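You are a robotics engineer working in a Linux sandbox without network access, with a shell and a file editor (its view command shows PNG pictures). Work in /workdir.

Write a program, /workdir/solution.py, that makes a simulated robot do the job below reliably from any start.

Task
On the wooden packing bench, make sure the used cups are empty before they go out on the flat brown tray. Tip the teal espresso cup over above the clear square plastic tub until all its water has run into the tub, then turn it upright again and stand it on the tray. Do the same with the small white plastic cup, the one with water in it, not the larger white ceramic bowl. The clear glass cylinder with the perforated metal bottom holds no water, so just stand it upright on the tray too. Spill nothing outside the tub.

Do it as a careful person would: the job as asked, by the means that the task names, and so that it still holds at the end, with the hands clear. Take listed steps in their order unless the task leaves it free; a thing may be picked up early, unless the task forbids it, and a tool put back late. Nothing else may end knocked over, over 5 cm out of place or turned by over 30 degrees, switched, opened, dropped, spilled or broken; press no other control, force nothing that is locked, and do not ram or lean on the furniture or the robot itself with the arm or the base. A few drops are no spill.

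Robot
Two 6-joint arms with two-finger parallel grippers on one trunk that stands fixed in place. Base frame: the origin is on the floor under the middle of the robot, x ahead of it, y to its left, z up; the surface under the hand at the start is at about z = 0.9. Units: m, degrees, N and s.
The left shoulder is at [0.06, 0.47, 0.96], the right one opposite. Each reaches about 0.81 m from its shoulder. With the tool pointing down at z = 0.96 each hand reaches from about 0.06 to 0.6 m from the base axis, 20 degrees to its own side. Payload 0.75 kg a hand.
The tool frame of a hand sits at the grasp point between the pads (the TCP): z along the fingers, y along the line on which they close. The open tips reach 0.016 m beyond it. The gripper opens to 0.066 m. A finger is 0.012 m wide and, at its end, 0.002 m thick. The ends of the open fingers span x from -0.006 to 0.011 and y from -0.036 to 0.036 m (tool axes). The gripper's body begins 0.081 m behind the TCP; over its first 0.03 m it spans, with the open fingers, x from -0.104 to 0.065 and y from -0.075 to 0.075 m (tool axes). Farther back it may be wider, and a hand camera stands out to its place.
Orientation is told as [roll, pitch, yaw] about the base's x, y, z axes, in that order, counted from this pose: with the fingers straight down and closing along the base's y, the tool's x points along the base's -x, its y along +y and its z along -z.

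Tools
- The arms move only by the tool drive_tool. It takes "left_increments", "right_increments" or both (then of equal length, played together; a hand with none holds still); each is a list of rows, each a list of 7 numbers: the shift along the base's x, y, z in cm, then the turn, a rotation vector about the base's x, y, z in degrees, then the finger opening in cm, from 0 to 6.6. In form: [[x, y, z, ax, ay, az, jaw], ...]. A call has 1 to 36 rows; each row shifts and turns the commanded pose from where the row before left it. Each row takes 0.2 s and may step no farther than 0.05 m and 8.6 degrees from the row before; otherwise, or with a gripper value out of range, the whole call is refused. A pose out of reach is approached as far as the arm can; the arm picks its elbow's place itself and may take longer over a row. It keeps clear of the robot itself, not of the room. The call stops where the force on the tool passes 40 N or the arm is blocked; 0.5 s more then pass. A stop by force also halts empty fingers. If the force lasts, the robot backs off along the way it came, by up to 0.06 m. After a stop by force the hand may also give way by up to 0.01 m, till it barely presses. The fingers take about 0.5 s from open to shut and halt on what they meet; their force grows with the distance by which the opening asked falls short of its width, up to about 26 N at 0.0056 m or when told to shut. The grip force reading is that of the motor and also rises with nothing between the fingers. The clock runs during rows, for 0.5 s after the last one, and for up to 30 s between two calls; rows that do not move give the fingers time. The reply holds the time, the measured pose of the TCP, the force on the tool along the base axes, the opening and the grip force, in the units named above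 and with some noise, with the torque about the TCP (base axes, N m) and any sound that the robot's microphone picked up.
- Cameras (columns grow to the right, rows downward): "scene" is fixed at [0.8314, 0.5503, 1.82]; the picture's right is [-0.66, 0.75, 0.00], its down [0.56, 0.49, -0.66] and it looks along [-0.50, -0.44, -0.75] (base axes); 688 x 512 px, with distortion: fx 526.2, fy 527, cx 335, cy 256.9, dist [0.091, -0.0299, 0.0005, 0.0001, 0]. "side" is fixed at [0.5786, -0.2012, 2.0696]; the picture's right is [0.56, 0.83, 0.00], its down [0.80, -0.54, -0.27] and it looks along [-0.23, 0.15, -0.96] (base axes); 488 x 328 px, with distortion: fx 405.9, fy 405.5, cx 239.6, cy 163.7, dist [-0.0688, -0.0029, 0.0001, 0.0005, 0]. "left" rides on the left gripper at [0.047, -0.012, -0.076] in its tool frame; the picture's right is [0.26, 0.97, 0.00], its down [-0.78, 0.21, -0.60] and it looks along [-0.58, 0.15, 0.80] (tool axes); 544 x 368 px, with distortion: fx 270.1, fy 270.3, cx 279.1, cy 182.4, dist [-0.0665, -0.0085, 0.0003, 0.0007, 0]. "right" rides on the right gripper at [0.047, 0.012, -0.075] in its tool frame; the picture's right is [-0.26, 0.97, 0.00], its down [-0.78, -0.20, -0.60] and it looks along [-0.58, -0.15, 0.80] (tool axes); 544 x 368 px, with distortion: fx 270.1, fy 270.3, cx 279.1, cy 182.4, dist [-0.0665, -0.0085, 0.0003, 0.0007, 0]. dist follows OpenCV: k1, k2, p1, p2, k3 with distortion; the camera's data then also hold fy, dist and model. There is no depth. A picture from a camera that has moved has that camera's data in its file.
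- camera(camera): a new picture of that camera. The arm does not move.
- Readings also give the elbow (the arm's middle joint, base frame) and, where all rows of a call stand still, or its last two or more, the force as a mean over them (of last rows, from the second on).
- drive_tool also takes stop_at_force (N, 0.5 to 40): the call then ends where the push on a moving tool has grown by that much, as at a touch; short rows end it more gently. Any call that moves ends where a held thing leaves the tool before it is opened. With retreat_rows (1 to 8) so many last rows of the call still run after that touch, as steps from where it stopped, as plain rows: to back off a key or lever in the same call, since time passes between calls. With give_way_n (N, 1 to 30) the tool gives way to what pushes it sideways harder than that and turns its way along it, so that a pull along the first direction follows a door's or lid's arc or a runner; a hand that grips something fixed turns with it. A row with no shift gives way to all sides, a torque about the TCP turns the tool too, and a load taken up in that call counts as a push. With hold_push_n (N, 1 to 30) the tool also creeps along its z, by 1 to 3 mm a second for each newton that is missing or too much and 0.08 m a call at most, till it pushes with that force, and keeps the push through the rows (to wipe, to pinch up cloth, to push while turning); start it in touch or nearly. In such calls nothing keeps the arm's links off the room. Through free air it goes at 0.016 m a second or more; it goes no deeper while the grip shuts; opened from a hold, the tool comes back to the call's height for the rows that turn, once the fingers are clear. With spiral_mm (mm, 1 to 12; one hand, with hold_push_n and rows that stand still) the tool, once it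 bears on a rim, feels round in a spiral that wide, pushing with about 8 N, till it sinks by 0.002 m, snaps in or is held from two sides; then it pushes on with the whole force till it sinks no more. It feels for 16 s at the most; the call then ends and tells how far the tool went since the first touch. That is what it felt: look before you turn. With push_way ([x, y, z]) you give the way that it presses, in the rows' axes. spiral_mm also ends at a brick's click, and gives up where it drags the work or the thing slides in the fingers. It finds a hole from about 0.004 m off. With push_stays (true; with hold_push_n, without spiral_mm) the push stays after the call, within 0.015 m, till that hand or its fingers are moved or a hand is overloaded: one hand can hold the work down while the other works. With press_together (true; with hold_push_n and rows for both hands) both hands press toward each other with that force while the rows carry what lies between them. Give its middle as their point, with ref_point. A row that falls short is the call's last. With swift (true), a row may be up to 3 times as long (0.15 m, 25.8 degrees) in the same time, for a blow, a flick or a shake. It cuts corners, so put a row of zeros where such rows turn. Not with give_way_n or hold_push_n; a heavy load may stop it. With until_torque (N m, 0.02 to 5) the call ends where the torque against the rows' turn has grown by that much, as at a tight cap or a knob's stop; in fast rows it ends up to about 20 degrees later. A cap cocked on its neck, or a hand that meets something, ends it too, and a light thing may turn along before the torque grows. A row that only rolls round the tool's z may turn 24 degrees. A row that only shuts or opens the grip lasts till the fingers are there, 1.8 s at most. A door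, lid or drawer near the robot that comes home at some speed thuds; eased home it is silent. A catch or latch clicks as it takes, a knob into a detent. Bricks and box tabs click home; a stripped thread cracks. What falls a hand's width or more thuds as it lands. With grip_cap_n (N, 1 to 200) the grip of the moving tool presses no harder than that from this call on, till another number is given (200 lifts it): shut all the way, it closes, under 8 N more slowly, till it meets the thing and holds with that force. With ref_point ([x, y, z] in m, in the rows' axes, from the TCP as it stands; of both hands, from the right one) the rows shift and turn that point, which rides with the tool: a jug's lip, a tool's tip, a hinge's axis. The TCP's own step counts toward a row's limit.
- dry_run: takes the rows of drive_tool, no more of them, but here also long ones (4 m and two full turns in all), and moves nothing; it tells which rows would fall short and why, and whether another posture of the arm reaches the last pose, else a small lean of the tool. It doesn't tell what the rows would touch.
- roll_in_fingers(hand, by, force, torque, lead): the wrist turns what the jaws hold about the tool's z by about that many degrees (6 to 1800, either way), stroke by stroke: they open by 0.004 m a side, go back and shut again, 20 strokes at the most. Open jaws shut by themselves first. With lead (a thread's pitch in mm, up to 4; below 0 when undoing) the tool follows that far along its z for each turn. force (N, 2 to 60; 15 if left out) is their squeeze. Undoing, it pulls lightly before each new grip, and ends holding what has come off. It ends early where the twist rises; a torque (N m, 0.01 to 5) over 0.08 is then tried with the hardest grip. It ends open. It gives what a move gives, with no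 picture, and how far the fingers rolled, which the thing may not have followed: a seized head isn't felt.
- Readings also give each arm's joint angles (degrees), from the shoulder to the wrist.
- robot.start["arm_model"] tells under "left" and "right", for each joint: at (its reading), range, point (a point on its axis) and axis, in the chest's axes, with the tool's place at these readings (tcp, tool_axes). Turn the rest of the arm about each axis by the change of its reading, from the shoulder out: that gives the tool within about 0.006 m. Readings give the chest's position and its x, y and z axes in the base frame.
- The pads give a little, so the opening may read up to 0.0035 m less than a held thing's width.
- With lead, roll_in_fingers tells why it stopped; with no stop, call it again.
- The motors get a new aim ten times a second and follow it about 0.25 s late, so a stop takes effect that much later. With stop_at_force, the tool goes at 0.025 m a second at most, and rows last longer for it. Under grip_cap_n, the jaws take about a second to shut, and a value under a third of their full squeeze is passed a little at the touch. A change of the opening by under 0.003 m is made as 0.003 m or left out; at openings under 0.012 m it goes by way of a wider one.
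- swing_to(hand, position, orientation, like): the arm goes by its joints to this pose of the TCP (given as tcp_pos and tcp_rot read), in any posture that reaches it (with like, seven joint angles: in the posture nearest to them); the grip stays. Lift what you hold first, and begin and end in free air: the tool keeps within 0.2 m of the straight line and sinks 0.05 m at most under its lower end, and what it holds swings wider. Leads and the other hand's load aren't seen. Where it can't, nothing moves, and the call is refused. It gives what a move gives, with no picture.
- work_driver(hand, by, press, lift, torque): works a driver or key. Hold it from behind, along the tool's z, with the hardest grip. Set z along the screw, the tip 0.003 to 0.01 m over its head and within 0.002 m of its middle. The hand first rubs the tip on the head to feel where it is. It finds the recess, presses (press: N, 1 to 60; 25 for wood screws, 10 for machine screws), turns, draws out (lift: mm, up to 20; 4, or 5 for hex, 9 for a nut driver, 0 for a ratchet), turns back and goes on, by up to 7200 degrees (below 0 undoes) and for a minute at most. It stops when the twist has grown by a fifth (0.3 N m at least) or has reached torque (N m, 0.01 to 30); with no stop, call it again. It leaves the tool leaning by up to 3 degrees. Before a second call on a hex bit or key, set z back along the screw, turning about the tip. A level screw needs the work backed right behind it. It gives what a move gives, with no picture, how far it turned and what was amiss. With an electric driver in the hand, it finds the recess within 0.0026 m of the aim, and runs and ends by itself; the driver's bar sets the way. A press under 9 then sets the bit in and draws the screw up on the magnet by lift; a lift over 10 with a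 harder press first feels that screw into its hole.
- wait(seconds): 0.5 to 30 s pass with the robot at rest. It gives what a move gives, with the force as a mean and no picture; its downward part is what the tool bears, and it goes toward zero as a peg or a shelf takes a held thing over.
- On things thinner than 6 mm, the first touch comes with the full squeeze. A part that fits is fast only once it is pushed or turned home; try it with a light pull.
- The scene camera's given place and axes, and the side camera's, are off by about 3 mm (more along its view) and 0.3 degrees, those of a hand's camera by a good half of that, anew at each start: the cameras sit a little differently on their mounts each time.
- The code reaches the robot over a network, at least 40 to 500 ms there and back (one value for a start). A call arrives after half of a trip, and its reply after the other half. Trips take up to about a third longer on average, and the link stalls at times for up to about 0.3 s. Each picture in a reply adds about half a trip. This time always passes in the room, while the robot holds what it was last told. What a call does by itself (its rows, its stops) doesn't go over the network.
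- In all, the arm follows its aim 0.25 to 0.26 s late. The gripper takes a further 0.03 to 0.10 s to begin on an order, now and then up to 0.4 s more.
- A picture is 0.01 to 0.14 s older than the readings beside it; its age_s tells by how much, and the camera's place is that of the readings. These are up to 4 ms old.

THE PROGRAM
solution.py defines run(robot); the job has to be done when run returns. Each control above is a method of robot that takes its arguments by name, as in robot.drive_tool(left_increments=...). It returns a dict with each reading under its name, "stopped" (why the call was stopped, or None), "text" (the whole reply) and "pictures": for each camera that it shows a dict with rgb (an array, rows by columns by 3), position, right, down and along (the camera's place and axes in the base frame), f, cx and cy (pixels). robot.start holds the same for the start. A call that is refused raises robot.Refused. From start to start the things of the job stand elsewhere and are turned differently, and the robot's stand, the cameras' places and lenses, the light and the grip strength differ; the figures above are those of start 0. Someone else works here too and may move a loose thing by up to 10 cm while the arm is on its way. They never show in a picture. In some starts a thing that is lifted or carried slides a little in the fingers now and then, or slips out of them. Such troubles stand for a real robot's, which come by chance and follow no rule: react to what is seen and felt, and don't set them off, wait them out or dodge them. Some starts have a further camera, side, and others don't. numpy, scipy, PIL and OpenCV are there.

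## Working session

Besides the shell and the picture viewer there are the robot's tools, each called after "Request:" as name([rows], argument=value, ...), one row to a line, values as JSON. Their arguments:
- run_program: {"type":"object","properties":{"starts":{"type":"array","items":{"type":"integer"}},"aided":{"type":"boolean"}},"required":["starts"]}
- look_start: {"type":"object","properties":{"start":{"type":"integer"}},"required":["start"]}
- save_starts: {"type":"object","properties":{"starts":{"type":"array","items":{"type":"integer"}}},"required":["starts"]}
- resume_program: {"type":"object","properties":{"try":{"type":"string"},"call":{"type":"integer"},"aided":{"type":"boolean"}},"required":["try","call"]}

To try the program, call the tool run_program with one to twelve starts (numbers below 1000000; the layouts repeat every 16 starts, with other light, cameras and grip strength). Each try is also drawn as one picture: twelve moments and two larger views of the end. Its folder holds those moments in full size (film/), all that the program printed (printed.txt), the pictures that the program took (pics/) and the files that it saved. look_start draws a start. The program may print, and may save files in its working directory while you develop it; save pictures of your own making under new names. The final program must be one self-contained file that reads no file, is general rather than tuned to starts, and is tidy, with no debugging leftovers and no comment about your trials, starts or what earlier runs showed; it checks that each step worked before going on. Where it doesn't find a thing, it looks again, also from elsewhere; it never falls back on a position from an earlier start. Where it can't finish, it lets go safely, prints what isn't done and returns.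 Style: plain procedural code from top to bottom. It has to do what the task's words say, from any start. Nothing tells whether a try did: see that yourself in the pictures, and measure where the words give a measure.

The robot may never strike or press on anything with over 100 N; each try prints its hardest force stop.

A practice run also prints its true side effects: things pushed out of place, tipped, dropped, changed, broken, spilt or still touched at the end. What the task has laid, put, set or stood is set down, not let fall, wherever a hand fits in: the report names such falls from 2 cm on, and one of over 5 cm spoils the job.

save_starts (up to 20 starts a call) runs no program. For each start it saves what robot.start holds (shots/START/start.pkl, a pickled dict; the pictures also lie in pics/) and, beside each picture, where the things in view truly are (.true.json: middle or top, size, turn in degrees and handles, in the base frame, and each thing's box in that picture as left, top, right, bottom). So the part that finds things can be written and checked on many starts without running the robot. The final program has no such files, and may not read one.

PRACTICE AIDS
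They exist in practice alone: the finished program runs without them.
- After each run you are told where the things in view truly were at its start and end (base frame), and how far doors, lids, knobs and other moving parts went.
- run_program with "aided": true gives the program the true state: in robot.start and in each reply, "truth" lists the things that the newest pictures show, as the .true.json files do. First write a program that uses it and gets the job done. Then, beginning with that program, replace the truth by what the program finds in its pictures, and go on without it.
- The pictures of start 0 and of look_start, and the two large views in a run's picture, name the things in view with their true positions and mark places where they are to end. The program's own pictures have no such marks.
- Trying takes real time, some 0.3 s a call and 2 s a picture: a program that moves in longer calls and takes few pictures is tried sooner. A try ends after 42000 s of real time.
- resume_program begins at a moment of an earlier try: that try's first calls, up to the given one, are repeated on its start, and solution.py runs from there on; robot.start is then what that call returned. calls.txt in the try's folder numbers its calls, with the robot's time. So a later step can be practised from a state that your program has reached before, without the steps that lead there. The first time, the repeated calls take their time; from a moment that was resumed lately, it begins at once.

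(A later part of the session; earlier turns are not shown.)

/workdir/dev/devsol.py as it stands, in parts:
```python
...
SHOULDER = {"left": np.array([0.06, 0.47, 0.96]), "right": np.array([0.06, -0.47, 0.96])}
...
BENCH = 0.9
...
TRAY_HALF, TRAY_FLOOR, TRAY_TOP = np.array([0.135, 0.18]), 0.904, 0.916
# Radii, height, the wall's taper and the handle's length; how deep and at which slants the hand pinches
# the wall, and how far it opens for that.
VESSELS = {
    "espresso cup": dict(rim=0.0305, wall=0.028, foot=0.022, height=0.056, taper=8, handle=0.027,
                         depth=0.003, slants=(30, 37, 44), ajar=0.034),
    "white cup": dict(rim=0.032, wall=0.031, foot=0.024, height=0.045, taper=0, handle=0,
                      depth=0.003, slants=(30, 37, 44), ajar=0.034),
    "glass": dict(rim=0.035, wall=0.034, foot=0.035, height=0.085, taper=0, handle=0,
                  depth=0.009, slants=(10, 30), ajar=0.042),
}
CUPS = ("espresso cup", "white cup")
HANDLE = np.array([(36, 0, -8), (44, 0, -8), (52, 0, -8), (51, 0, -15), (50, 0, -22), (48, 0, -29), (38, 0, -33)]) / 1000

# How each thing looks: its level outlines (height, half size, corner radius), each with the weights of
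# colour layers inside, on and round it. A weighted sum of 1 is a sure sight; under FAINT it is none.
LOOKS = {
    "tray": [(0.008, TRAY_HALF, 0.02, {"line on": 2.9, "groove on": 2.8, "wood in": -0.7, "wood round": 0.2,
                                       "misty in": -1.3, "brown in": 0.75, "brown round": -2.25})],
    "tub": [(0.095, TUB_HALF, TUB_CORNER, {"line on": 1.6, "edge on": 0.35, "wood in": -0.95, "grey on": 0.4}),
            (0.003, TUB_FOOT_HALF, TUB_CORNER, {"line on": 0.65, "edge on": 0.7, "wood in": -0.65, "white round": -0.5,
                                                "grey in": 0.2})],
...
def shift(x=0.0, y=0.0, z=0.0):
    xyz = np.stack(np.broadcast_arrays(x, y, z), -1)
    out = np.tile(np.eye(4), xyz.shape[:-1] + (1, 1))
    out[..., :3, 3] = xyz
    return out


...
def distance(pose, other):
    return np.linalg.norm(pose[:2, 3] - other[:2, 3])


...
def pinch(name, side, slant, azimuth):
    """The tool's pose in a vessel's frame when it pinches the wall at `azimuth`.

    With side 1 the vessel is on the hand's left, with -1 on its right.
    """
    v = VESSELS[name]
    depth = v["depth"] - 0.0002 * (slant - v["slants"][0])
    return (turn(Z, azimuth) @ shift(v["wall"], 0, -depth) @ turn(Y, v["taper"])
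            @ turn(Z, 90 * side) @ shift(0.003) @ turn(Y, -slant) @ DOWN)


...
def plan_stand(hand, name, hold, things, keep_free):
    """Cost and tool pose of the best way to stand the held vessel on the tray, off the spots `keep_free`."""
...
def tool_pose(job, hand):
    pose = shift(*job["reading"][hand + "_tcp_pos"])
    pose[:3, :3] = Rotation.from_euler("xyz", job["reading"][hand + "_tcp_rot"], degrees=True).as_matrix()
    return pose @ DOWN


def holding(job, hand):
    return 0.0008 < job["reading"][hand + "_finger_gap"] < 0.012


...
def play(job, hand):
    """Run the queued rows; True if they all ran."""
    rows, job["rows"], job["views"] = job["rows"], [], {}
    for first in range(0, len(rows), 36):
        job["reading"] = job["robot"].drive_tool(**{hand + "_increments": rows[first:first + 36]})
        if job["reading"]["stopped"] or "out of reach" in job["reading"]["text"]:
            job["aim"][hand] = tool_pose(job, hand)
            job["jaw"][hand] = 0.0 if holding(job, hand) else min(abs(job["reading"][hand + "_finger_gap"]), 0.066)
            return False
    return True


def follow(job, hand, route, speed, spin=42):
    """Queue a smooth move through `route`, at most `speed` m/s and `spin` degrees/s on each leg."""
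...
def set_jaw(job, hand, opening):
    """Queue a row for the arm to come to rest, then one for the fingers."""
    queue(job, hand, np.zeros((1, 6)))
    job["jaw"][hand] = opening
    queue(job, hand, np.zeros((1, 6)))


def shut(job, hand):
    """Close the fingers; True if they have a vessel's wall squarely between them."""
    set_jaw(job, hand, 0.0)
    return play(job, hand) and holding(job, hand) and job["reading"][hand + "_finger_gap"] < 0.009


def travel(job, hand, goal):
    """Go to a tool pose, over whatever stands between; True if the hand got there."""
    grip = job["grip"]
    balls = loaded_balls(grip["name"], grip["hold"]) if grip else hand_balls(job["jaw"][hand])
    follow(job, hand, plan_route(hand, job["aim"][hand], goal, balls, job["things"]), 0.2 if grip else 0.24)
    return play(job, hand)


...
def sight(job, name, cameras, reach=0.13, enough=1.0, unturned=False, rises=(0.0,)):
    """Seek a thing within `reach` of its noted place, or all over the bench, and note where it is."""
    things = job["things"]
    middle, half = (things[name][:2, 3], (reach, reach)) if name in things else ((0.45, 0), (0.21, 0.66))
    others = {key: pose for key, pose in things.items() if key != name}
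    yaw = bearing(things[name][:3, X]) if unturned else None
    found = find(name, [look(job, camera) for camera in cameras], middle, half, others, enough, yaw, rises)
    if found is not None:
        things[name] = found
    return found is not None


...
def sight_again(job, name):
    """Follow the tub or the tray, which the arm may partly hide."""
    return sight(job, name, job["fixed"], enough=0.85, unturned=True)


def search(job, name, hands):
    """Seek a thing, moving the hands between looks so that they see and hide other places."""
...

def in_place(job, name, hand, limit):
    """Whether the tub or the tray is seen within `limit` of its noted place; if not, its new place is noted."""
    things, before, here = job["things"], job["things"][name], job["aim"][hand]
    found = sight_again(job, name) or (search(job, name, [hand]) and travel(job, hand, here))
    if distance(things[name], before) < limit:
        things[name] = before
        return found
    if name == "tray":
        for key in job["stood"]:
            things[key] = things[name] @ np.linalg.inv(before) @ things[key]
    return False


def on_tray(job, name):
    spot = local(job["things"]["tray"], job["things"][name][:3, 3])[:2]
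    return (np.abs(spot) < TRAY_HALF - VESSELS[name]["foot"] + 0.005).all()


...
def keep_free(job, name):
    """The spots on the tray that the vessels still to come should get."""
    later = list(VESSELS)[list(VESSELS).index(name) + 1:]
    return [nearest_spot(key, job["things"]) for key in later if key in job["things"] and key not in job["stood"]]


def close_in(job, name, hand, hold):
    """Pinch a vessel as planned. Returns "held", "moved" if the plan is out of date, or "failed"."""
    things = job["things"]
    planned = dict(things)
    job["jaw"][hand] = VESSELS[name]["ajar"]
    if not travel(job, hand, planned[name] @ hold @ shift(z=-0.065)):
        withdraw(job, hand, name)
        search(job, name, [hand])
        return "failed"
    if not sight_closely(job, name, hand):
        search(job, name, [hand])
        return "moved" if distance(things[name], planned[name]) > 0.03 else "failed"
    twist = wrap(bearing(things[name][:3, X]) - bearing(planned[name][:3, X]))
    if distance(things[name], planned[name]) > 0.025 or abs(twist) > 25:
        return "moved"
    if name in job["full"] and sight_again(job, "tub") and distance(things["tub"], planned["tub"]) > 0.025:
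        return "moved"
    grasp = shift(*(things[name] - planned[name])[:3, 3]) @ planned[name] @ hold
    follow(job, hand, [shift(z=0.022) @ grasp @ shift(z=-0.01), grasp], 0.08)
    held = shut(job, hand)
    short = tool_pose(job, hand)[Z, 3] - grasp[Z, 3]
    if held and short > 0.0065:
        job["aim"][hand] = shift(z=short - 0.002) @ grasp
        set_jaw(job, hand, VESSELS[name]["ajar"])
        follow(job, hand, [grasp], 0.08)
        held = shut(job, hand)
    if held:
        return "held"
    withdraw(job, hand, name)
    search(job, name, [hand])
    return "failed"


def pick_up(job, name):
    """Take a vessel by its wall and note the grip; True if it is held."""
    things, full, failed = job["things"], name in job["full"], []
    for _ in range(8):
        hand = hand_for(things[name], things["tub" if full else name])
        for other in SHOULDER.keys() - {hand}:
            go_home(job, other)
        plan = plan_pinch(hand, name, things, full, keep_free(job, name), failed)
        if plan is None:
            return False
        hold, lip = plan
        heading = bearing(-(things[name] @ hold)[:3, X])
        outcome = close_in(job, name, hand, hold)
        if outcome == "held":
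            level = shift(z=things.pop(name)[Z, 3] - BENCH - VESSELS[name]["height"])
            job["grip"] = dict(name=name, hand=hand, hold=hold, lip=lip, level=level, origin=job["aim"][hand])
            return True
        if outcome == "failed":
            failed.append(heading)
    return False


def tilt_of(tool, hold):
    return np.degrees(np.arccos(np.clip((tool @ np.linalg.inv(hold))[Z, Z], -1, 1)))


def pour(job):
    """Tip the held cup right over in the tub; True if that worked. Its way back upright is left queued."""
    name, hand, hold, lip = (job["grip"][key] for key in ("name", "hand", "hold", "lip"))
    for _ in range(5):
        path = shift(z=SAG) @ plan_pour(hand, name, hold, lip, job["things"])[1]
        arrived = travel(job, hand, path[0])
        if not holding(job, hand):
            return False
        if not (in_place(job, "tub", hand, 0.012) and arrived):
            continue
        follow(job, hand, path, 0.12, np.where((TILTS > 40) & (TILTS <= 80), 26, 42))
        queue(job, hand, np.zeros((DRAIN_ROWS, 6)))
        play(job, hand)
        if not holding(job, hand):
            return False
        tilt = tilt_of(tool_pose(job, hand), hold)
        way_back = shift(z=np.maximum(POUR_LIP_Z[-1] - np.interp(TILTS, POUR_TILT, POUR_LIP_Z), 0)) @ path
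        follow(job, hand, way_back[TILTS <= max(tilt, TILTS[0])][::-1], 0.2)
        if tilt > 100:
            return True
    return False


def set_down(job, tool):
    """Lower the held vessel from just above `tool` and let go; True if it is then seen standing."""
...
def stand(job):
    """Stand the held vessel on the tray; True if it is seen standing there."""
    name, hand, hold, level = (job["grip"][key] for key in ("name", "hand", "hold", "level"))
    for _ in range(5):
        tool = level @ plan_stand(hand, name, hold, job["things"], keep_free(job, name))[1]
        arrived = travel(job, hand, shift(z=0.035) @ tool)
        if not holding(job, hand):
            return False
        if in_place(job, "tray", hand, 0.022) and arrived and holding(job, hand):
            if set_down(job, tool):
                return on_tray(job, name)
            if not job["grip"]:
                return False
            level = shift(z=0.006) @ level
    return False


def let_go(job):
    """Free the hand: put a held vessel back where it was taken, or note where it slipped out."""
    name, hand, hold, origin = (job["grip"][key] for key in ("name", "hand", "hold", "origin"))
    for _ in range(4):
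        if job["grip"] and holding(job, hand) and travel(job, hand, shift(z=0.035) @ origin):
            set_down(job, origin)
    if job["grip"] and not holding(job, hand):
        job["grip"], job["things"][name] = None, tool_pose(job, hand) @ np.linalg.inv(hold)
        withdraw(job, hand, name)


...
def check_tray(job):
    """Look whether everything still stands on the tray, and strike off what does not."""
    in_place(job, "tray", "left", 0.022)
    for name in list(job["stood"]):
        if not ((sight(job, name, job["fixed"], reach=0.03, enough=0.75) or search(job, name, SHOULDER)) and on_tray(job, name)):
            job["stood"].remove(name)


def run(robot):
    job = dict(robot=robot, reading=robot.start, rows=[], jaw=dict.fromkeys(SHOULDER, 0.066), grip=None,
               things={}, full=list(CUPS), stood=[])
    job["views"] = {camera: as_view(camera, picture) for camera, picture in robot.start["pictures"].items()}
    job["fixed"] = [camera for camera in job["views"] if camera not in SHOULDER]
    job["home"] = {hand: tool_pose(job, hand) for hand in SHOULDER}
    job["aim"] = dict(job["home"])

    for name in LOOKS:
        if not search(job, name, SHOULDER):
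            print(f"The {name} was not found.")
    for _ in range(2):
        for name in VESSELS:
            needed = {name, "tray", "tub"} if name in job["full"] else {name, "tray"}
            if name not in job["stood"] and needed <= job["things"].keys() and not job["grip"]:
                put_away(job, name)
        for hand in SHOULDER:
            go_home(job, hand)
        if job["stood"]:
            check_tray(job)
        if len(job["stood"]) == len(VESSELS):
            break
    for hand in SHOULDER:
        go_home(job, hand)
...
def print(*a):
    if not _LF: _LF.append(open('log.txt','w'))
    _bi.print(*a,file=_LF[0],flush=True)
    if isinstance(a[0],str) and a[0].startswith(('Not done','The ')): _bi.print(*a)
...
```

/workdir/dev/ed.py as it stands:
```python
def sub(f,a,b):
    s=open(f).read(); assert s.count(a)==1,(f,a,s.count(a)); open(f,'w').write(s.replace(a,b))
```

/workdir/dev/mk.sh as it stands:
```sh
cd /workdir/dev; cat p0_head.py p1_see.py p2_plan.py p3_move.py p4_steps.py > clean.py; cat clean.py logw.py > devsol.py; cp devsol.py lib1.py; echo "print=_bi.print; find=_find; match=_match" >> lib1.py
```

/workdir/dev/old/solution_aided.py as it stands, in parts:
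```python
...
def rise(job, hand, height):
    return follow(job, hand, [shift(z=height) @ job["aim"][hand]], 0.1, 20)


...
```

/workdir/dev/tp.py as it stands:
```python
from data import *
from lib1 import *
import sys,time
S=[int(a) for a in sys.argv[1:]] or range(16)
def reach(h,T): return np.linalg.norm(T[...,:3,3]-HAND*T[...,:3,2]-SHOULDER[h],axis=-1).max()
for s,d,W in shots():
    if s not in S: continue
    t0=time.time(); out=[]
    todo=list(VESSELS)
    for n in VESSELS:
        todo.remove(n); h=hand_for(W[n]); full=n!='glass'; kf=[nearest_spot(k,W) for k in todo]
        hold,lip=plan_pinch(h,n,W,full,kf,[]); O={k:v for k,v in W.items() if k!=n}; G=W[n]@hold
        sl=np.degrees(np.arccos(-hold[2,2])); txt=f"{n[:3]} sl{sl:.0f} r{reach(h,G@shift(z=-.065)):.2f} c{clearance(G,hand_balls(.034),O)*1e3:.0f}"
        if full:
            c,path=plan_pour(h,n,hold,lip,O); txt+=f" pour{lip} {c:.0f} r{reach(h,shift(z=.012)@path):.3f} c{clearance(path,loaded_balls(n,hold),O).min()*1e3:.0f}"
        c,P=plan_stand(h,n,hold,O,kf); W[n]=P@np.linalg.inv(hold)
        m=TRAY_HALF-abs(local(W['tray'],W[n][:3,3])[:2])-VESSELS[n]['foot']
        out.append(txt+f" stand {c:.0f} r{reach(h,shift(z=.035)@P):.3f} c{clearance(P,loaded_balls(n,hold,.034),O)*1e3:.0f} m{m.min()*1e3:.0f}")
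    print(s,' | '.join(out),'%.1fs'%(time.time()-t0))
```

```bash
cd /workdir/dev; python3 - <<'E'
from ed import sub
sub('p0_head.py','''# Radii, height, the wall's taper and the handle's length; how deep and at which slants the hand pinches
# the wall, and how far it opens for that.''','''# Radii, height, the wall's taper and the handle's length; how deep and at which slants the hand pinches
# the wall, how far it opens for that, and the least gap that a firm pinch leaves between the fingers.''')
sub('p0_head.py','''handle=0.027,
                         depth=0.003, slants=(30, 37, 44), ajar=0.034),''','''handle=0.027,
                         depth=0.005, slants=(30, 37, 44), ajar=0.034, firm=0.004),''')
sub('p0_head.py','''                      depth=0.003, slants=(30, 37, 44), ajar=0.034),''','''                      depth=0.005, slants=(30, 37, 44), ajar=0.034, firm=0.0033),''')
sub('p0_head.py','''slants=(10, 30), ajar=0.042),''','''slants=(10, 30), ajar=0.042, firm=0.0015),''')
sub('p0_head.py','''CUPS = ("espresso cup", "white cup")
''','''CUPS = ("espresso cup", "white cup")
# The widest gap that a square pinch leaves between the fingers.
SQUARE = 0.009
''')
sub('p2_plan.py','''v["depth"] - 0.0002 *''','''v["depth"] - 0.0001 *''')
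sub('p3_move.py','''def holding(job, hand):
    return 0.0008 < job["reading"][hand + "_finger_gap"] < 0.012
''','''def finger_gap(job, hand):
    return job["reading"][hand + "_finger_gap"]


def holding(job, hand):
    return 0.0008 < finger_gap(job, hand) < 0.012
''')
sub('p3_move.py','''min(abs(job["reading"][hand + "_finger_gap"]), 0.066)''','''min(abs(finger_gap(job, hand)), 0.066)''')
sub('p3_move.py','''    """Close the fingers; True if they have a vessel's wall squarely between them."""
    set_jaw(job, hand, 0.0)
    return play(job, hand) and holding(job, hand) and job["reading"][hand + "_finger_gap"] < 0.009
''','''    """Close the fingers; True if they have a vessel's wall between them."""
    set_jaw(job, hand, 0.0)
    return play(job, hand) and holding(job, hand)
''')
sub('p3_move.py','''    middle, half = (things[name][:2, 3], (reach, reach)) if name in things else ((0.45, 0), (0.21, 0.66))
    others = {key: pose for key, pose in things.items() if key != name}
''','''    middle, half, others = (0.45, 0), (0.21, 0.66), things
    if name in things:
        middle, half = things[name][:2, 3], (reach, reach)
        others = {key: pose for key, pose in things.items() if distance(pose, things[name]) > 0.055}
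''')
sub('p3_move.py','''        travel(job, hand, goal)
        if sight(job, name, cameras):
            return True
    return False
''','''        travel(job, hand, goal)
        if job["grip"] and not holding(job, hand):
            return False
        if sight(job, name, cameras):
            return True
    return False
''')
sub('p3_move.py','''def in_place(job, name, hand, limit):
    """Whether the tub or the tray is seen within `limit` of its noted place; if not, its new place is noted."""
    things, before, here = job["things"], job["things"][name], job["aim"][hand]
    found = sight_again(job, name) or (search(job, name, [hand]) and travel(job, hand, here))
    if distance(things[name], before) < limit:
        things[name] = before
        return found
    if name == "tray":
        for key in job["stood"]:
            things[key] = things[name] @ np.linalg.inv(before) @ things[key]
    return False
''','''def track(job, name, hand, limit):
    """Look for the tub or the tray. Returns "ready" if it is within `limit` of its noted place and the hand
    is where it was, "changed" if the plan must be made anew, or "lost".
    """
    things, before, here = job["things"], job["things"][name], job["aim"][hand]
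    seen_at_once = sight_again(job, name)
    if not (seen_at_once or search(job, name, [hand])):
        return "lost"
    if distance(things[name], before) < limit:
        things[name] = before
        return "ready" if seen_at_once or travel(job, hand, here) else "changed"
    if name == "tray":
        for key in job["stood"]:
            things[key] = things[name] @ np.linalg.inv(before) @ things[key]
    return "changed"
''')
sub('p4_steps.py','''def close_in(job, name, hand, hold):''','''def bite(job, name, hand, grasp):
    """Shut the fingers on a vessel's wall at `grasp`, and once more if they take too much or too little of it.

    The wall is curved, so the deeper the pinch, the wider the gap that it leaves. True if it is held squarely.
    """
    v = VESSELS[name]
    follow(job, hand, [shift(z=0.022) @ grasp @ shift(z=-0.01), grasp], 0.08)
    if not shut(job, hand):
        return False
    short = tool_pose(job, hand)[Z, 3] - grasp[Z, 3]
    if short > 0.0065:
        job["aim"][hand] = shift(z=short - 0.002) @ grasp
    elif v["firm"] < finger_gap(job, hand) < SQUARE:
        return True
    else:
        step = shift(z=0.006 if finger_gap(job, hand) >= SQUARE else -0.005)
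        grasp, job["things"][name] = step @ grasp, step @ job["things"][name]
    set_jaw(job, hand, v["ajar"])
    follow(job, hand, [grasp], 0.08)
    return shut(job, hand) and finger_gap(job, hand) < SQUARE


def close_in(job, name, hand, hold):''')
sub('p4_steps.py','''    grasp = shift(*(things[name] - planned[name])[:3, 3]) @ planned[name] @ hold
    follow(job, hand, [shift(z=0.022) @ grasp @ shift(z=-0.01), grasp], 0.08)
    held = shut(job, hand)
    short = tool_pose(job, hand)[Z, 3] - grasp[Z, 3]
    if held and short > 0.0065:
        job["aim"][hand] = shift(z=short - 0.002) @ grasp
        set_jaw(job, hand, VESSELS[name]["ajar"])
        follow(job, hand, [grasp], 0.08)
        held = shut(job, hand)
    if held:
        return "held"
''','''    # A pinch holds better too deep than too shallow, so a rim that seems high is only half believed.
    things[name][Z, 3] -= max(rise(job, name), 0) / 2
    if bite(job, name, hand, shift(*(things[name] - planned[name])[:3, 3]) @ planned[name] @ hold):
        return "held"
''')
sub('p4_steps.py','''            level = shift(z=things.pop(name)[Z, 3] - BENCH - VESSELS[name]["height"])
            job["grip"] = dict(name=name, hand=hand, hold=hold, lip=lip, level=level, origin=job["aim"][hand])
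''','''            job["grip"] = dict(name=name, hand=hand, hold=hold, lip=lip, rise=rise(job, name), origin=job["aim"][hand])
            del things[name]
''')
sub('p3_move.py','''def on_tray(job, name):''','''def rise(job, name):
    """How far above the bench a vessel seems to stand."""
    return job["things"][name][Z, 3] - BENCH - VESSELS[name]["height"]


def on_tray(job, name):''')
sub('p4_steps.py','''        arrived = travel(job, hand, path[0])
        if not holding(job, hand):
            return False
        if not (in_place(job, "tub", hand, 0.012) and arrived):
            continue
''','''        state = approach(job, path[0], "tub", 0.012)
        if state == "lost":
            return False
        if state == "changed":
            continue
''')
sub('p4_steps.py','''def tilt_of(tool, hold):''','''def approach(job, tool, target, limit):
    """Carry the held vessel to `tool`, over the tub or the tray. Returns what `track` does; "lost" also after a slip."""
    hand = job["grip"]["hand"]
    arrived = travel(job, hand, tool)
    state = track(job, target, hand, limit) if holding(job, hand) else "lost"
    if state == "lost" or not holding(job, hand):
        return "lost"
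    return state if arrived else "changed"


def tilt_of(tool, hold):''')
sub('p4_steps.py','''    name, hand, hold, level = (job["grip"][key] for key in ("name", "hand", "hold", "level"))
    for _ in range(5):
        tool = level @ plan_stand(hand, name, hold, job["things"], keep_free(job, name))[1]
        arrived = travel(job, hand, shift(z=0.035) @ tool)
        if not holding(job, hand):
            return False
        if in_place(job, "tray", hand, 0.022) and arrived and holding(job, hand):
            if set_down(job, tool):
                return on_tray(job, name)
            if not job["grip"]:
                return False
            level = shift(z=0.006) @ level
    return False
''','''    name, hand, hold, height = (job["grip"][key] for key in ("name", "hand", "hold", "rise"))
    for _ in range(5):
        tool = shift(z=height) @ plan_stand(hand, name, hold, job["things"], keep_free(job, name))[1]
        state = approach(job, shift(z=0.035) @ tool, "tray", 0.022)
        if state == "lost":
            return False
        if state == "changed":
            continue
        if set_down(job, tool):
            return on_tray(job, name)
        if not job["grip"]:
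            return False
        height += 0.006
    return False
''')
sub('p4_steps.py','''        job["grip"], job["things"][name] = None, tool_pose(job, hand) @ np.linalg.inv(hold)
        withdraw''','''        x, y = (tool_pose(job, hand) @ np.linalg.inv(hold))[:2, 3]
        job["grip"], job["things"][name] = None, shift(x, y, BENCH + VESSELS[name]["height"])
        withdraw''')
sub('p4_steps.py','''    in_place(job, "tray", "left", 0.022)''','''    track(job, "tray", "left", 0.022)''')
sub('p4_steps.py','''    for name in LOOKS:
        if not search(job, name, SHOULDER):
            print(f"The {name} was not found.")
    for _ in range(2):
        for name in VESSELS:''','''    for _ in range(2):
        for name in LOOKS:
            if name not in job["things"] and not job["grip"] and not search(job, name, SHOULDER):
                print(f"The {name} was not found.")
        for name in VESSELS:''')
E
grep -n "rise" p1_see.py; sh mk.sh; cp devsol.py ../solution.py; cat mock.py; python3 mock.py 0 1 7 | tail -30
```

```text
91:def match(name, views, grid, yaws, rises):
92:    """How much each place looks like the thing's: scores by view, rise, yaw, row and column of the grid."""
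96:    scores = np.zeros((len(views), len(rises), *offsets.shape), np.float32)
104:        for (i, view), (j, rise) in product(enumerate(views), enumerate(rises)):
105:            maps = layers(view, grid, BENCH + height + rise)
124:def find(name, views, middle, half, others, enough, yaw, rises):
127:    `yaw` is how it is thought to be turned, or None; `rises` are the heights at which it may seem to stand.
140:    scores = match(name, views, grid, yaws, rises) * free
151:        rise, turned, row, column = np.unravel_index(score.argmax(), score.shape)
152:        place = np.array([*grid[row, column], BENCH + rises[rise] + VESSELS.get(name, {}).get("height", 0)])
# kinematic smoke test with stubbed perception: python3 mock.py [fuzz] START...
import sys,pickle,json,os,numpy as np,copy,time,random
from scipy.spatial.transform import Rotation as R
sys.path.insert(0,'/workdir/dev')
from lib1 import from_truth,shift,turn,DOWN,VESSELS,BENCH
FUZZ='fuzz' in sys.argv
class M:
    class Refused(Exception): pass
    def __init__(s,n):
        s.start=pickle.load(open(f'/workdir/shots/{n}/start.pkl','rb')); ts={}
        for c in s.start['pictures']:
            j=json.load(open(f'/workdir/shots/{n}/pics/000_{c}.true.json'))
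            for t in (j if isinstance(j,list) else j['things']): ts[t['name']]=t
        s.W=from_truth(ts.values()); s.r=copy.deepcopy({k:v for k,v in s.start.items() if k!='pictures'}); s.r['text']=''; s.r['stopped']=None; s.held={}; s.calls=0; s.tips=[]
    def drive_tool(s,**k):
        s.calls+=1; s.r['stopped']=None
        for h in('left','right'):
            if h+'_increments' not in k: continue
            rows=k[h+'_increments']; json.dumps(rows)
            assert 1<=len(rows)<=36
            stop=random.randrange(len(rows)) if FUZZ and random.random()<.1 else -1
            for i,row in enumerate(rows):
                assert np.linalg.norm(row[:3])<=5 and np.linalg.norm(row[3:6])<=8.6 and 0<=row[6]<=6.6,row
                p=np.array(s.r[h+'_tcp_pos'])+np.array(row[:3])/100; q=R.from_rotvec(row[3:6],degrees=True)*R.from_euler('xyz',s.r[h+'_tcp_rot'],degrees=True)
                s.r[h+'_tcp_pos']=p.round(6).tolist(); s.r[h+'_tcp_rot']=q.as_euler('xyz',degrees=True).round(4).tolist(); s.r['time_s']+=.2
                T=shift(*p); T[:3,:3]=q.as_matrix()
                if row[6]==0 and h not in s.held and s.r[h+'_finger_gap']>.02:
                    n=min(VESSELS,key=lambda n:np.linalg.norm(s.W[n][:3,3]-p)); s.r['time_s']+=.4
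                    if np.linalg.norm(s.W[n][:3,3]-p)<.05: s.held[h]=(n,np.linalg.inv(T)@s.W[n])
                if row[6]>0 and h in s.held:
                    n=s.held.pop(h)[0]; s.r['time_s']+=.3; z=s.W[n][2,3]-BENCH-VESSELS[n]['height']
                    if z>.02 or s.W[n][2,2]<.98: print('  DROPPED',n,round(z,3))
                    s.W[n]=shift(*s.W[n][:2,3],BENCH+VESSELS[n]['height'])@turn(2,np.degrees(np.arctan2(s.W[n][1,0],s.W[n][0,0])))
                s.r[h+'_finger_gap']=.003 if h in s.held else row[6]/100
                if h in s.held:
                    n,o=s.held[h]; s.W[n]=T@o
                    if s.W[n][2,2]<.7:
                        if np.linalg.norm(s.W[n][:2,3]-s.W['tub'][:2,3])>.06: print('  TIPPED OUTSIDE',n)
                        if n not in [t[0] for t in s.tips]: s.tips.append((n,round(s.r['time_s'])))
                if i==stop:
                    s.r['stopped']='stop'
                    if h in s.held and random.random()<.3:
                        n=s.held.pop(h)[0]; s.W[n]=shift(*s.W[n][:2,3],BENCH+VESSELS[n]['height']); s.r[h+'_finger_gap']=0.
                    break
        if FUZZ and random.random()<.06:
            n=random.choice(list(s.W))
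            if n not in [v[0] for v in s.held.values()] and s.r[h+'_tcp_pos'][2]>.99 and n!='tray' and not s.tips: s.W[n]=shift(*np.random.uniform(-.05,.05,2))@s.W[n]
        s.r['time_s']=round(s.r['time_s']+.8,1); return copy.deepcopy(s.r)
    def camera(s,camera): s.r['time_s']+=.4; return dict(pictures={camera:s.start['pictures'][camera]})
    def find(s,name,views,middle,half,*a):
        T=s.W[name]
        if (abs(T[:2,3]-middle)>half).any() or (FUZZ and random.random()<.15): return None
        T=shift(*np.random.normal(0,.002,2))@T
        if name in('glass','white cup'): T=shift(*T[:3,3])@turn(2,a[2] or 0)
        return T
os.makedirs('/tmp/mock',exist_ok=True); os.chdir('/tmp/mock')
for n in sys.argv[1:]:
    if n=='fuzz': continue
    m=M(n); t=time.time(); G={}; exec(open('/workdir/solution.py').read(),G); G['_find' if '_find' in G else 'find']=m.find; G['run'](m)
    print(n,'robot s',round(m.r['time_s']),'calls',m.calls,'cpu',round(time.time()-t,1),m.tips,'HELD' if m.held else '',[k for k in VESSELS if (abs((np.linalg.inv(m.W['tray'])@m.W[k])[:2,3])>[.1,.145]).any()])
    os.system('rm -f /tmp/mock/*.pkl')
0 robot s 84 calls 20 cpu 0.7 [('espresso cup', 18), ('white cup', 49)]  []
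1 robot s 79 calls 20 cpu 0.6 [('espresso cup', 15), ('white cup', 44)]  []
7 robot s 83 calls 20 cpu 0.8 [('espresso cup', 16), ('white cup', 48)]  []
```

```bash
cd /workdir/dev; sed -i 's/\brise(job, name)/rise_of(job, name)/g' p3_move.py p4_steps.py; sed -i "s/s.r\[h+'_finger_gap'\]=.003 if h in s.held/s.r[h+'_finger_gap']=(random.choice([.002,.005,.005,.006,.01]) if FUZZ else .005) if h in s.held/" mock.py; sh mk.sh; cp devsol.py ../solution.py; python3 mock.py 0 1 7 | tail; python3 mock.py fuzz $(seq 0 30) 2>&1 | tail -60; python3 tp.py | tail -40
```

```text
0 robot s 77 calls 18 cpu 0.7 [('espresso cup', 15), ('white cup', 43)]  []
1 robot s 73 calls 18 cpu 0.6 [('espresso cup', 12), ('white cup', 39)]  []
7 robot s 77 calls 18 cpu 0.8 [('espresso cup', 14), ('white cup', 42)]  []
0 robot s 155 calls 45 cpu 1.6 [('espresso cup', 19), ('white cup', 88)]  []
1 robot s 112 calls 32 cpu 1.4 [('espresso cup', 27), ('white cup', 72)]  []
2 robot s 84 calls 20 cpu 0.8 [('espresso cup', 14), ('white cup', 50)]  []
3 robot s 152 calls 44 cpu 2.0 [('espresso cup', 60), ('white cup', 107)]  []
4 robot s 109 calls 33 cpu 1.2 [('espresso cup', 37), ('white cup', 72)]  []
5 robot s 117 calls 32 cpu 1.2 [('espresso cup', 16), ('white cup', 44)]  []
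6 robot s 125 calls 36 cpu 1.3 [('espresso cup', 18), ('white cup', 90)]  []
7 robot s 140 calls 37 cpu 1.9 [('espresso cup', 36), ('white cup', 78)]  []
8 robot s 80 calls 21 cpu 0.7 [('espresso cup', 17), ('white cup', 45)]  []
9 robot s 124 calls 37 cpu 1.2 [('espresso cup', 21), ('white cup', 70)]  []
10 robot s 99 calls 25 cpu 1.0 [('espresso cup', 16), ('white cup', 63)]  []
11 robot s 105 calls 28 cpu 1.1 [('espresso cup', 17), ('white cup', 50)]  []
The espresso cup was not found.
The espresso cup was not found.
Not done: the espresso cup has not been emptied into the tub.
Not done: the espresso cup is not seen standing on the tray.
12 robot s 170 calls 47 cpu 1.8 [('white cup', 103)]  ['espresso cup']
13 robot s 107 calls 29 cpu 1.2 [('espresso cup', 25), ('white cup', 57)]  []
14 robot s 102 calls 28 cpu 1.1 [('espresso cup', 24), ('white cup', 53)]  []
15 robot s 78 calls 19 cpu 0.8 [('espresso cup', 12), ('white cup', 40)]  []
16 robot s 103 calls 27 cpu 1.1 [('espresso cup', 31), ('white cup', 63)]  []
17 robot s 98 calls 26 cpu 0.9 [('espresso cup', 26), ('white cup', 59)]  []
18 robot s 142 calls 38 cpu 1.6 [('espresso cup', 27), ('white cup', 107)]  []
  TIPPED OUTSIDE espresso cup
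  TIPPED OUTSIDE espresso cup
  TIPPED OUTSIDE espresso cup
  TIPPED OUTSIDE espresso cup
  TIPPED OUTSIDE espresso cup
  TIPPED OUTSIDE espresso cup
  TIPPED OUTSIDE espresso cup
19 robot s 137 calls 39 cpu 1.6 [('espresso cup', 31), ('white cup', 58)]  []
20 robot s 114 calls 29 cpu 1.3 [('espresso cup', 19), ('white cup', 78)]  []
21 robot s 107 calls 26 cpu 1.1 [('espresso cup', 39), ('white cup', 71)]  []
22 robot s 119 calls 33 cpu 1.3 [('espresso cup', 31), ('white cup', 77)]  []
23 robot s 102 calls 28 cpu 1.0 [('espresso cup', 23), ('white cup', 69)]  []
24 robot s 110 calls 33 cpu 1.1 [('espresso cup', 21), ('white cup', 69)]  []
25 robot s 98 calls 26 cpu 0.8 [('espresso cup', 29), ('white cup', 60)]  []
26 robot s 86 calls 23 cpu 0.9 [('espresso cup', 17), ('white cup', 47)]  []
27 robot s 139 calls 38 cpu 1.4 [('espresso cup', 16), ('white cup', 56)]  []
28 robot s 131 calls 36 cpu 1.7 [('espresso cup', 49), ('white cup', 83)]  []
29 robot s 132 calls 36 cpu 1.4 [('espresso cup', 39), ('white cup', 92)]  []
30 robot s 99 calls 23 cpu 1.0 [('espresso cup', 32), ('white cup', 62)]  []
0 esp sl31 r0.46 c34 pour90 5 r0.575 c24 stand 11 r0.566 c33 m39 | whi sl30 r0.32 c85 pour120 4 r0.575 c22 stand 6 r0.538 c35 m36 | gla sl10 r0.42 c333 stand 3 r0.403 c102 m51 0.3s
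1 esp sl31 r0.41 c35 pour90 5 r0.554 c19 stand 5 r0.529 c37 m54 | whi sl30 r0.41 c38 pour120 3 r0.565 c22 stand 5 r0.459 c36 m36 | gla sl10 r0.46 c337 stand 4 r0.534 c129 m46 0.2s
2 esp sl31 r0.35 c89 pour120 2 r0.519 c26 stand 5 r0.514 c53 m54 | whi sl30 r0.41 c37 pour120 1 r0.530 c21 stand 4 r0.453 c36 m49 | gla sl10 r0.52 c271 stand 4 r0.518 c109 m51 0.1s
3 esp sl31 r0.33 c92 pour120 6 r0.587 c24 stand 8 r0.556 c62 m37 | whi sl30 r0.44 c76 pour120 2 r0.547 c22 stand 6 r0.489 c29 m36 | gla sl10 r0.43 c272 stand 4 r0.527 c34 m51 0.2s
4 esp sl31 r0.32 c120 pour90 3 r0.566 c27 stand 6 r0.535 c119 m49 | whi sl30 r0.44 c88 pour120 3 r0.566 c22 stand 5 r0.457 c39 m39 | gla sl10 r0.51 c207 stand 5 r0.534 c34 m37 0.2s
5 esp sl31 r0.31 c81 pour120 4 r0.567 c26 stand 5 r0.524 c100 m62 | whi sl30 r0.39 c36 pour120 1 r0.524 c22 stand 5 r0.507 c36 m53 | gla sl10 r0.41 c283 stand 4 r0.531 c33 m51 0.1s
6 esp sl31 r0.27 c81 pour120 2 r0.530 c25 stand 4 r0.482 c48 m54 | whi sl30 r0.32 c37 pour120 1 r0.506 c22 stand 4 r0.440 c34 m49 | gla sl10 r0.35 c353 stand 4 r0.490 c112 m51 0.1s
7 esp sl45 r0.24 c128 pour90 6 r0.570 c23 stand 26 r0.580 c23 m54 | whi sl37 r0.39 c56 pour120 3 r0.568 c30 stand 11 r0.565 c25 m24 | gla sl10 r0.41 c223 stand 3 r0.417 c113 m51 0.3s
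8 esp sl31 r0.29 c33 pour120 3 r0.533 c25 stand 5 r0.524 c35 m54 | whi sl30 r0.27 c34 pour120 1 r0.518 c22 stand 4 r0.467 c36 m49 | gla sl10 r0.37 c358 stand 3 r0.458 c123 m51 0.1s
9 esp sl31 r0.31 c40 pour120 2 r0.536 c27 stand 7 r0.550 c57 m39 | whi sl30 r0.44 c42 pour120 1 r0.516 c22 stand 5 r0.528 c38 m49 | gla sl10 r0.49 c316 stand 4 r0.520 c90 m51 0.2s
10 esp sl31 r0.42 c37 pour120 1 r0.496 c26 stand 5 r0.518 c40 m62 | whi sl30 r0.36 c41 pour120 1 r0.501 c22 stand 4 r0.413 c32 m49 | gla sl10 r0.50 c280 stand 4 r0.515 c121 m51 0.1s
11 esp sl31 r0.44 c41 pour90 5 r0.568 c22 stand 13 r0.577 c30 m54 | whi sl30 r0.34 c44 pour120 4 r0.570 c22 stand 6 r0.525 c30 m36 | gla sl10 r0.35 c300 stand 3 r0.403 c116 m51 0.2s
12 esp sl31 r0.28 c128 pour120 2 r0.531 c26 stand 5 r0.516 c34 m54 | whi sl30 r0.33 c41 pour120 1 r0.518 c22 stand 4 r0.466 c35 m49 | gla sl10 r0.38 c265 stand 3 r0.458 c109 m51 0.1s
13 esp sl31 r0.31 c91 pour120 4 r0.537 c22 stand 5 r0.523 c65 m75 | whi sl30 r0.43 c50 pour120 1 r0.525 c22 stand 5 r0.423 c33 m36 | gla sl10 r0.49 c164 stand 6 r0.546 c40 m35 0.1s
14 esp sl31 r0.33 c55 pour120 3 r0.528 c25 stand 5 r0.514 c64 m54 | whi sl30 r0.38 c37 pour120 1 r0.493 c22 stand 4 r0.453 c35 m49 | gla sl10 r0.45 c268 stand 4 r0.518 c109 m51 0.2s
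15 esp sl38 r0.33 c62 pour120 2 r0.543 c26 stand 10 r0.570 c58 m39 | whi sl30 r0.40 c31 pour120 2 r0.547 c22 stand 7 r0.546 c31 m36 | gla sl10 r0.38 c257 stand 3 r0.404 c127 m51 0.2s
```

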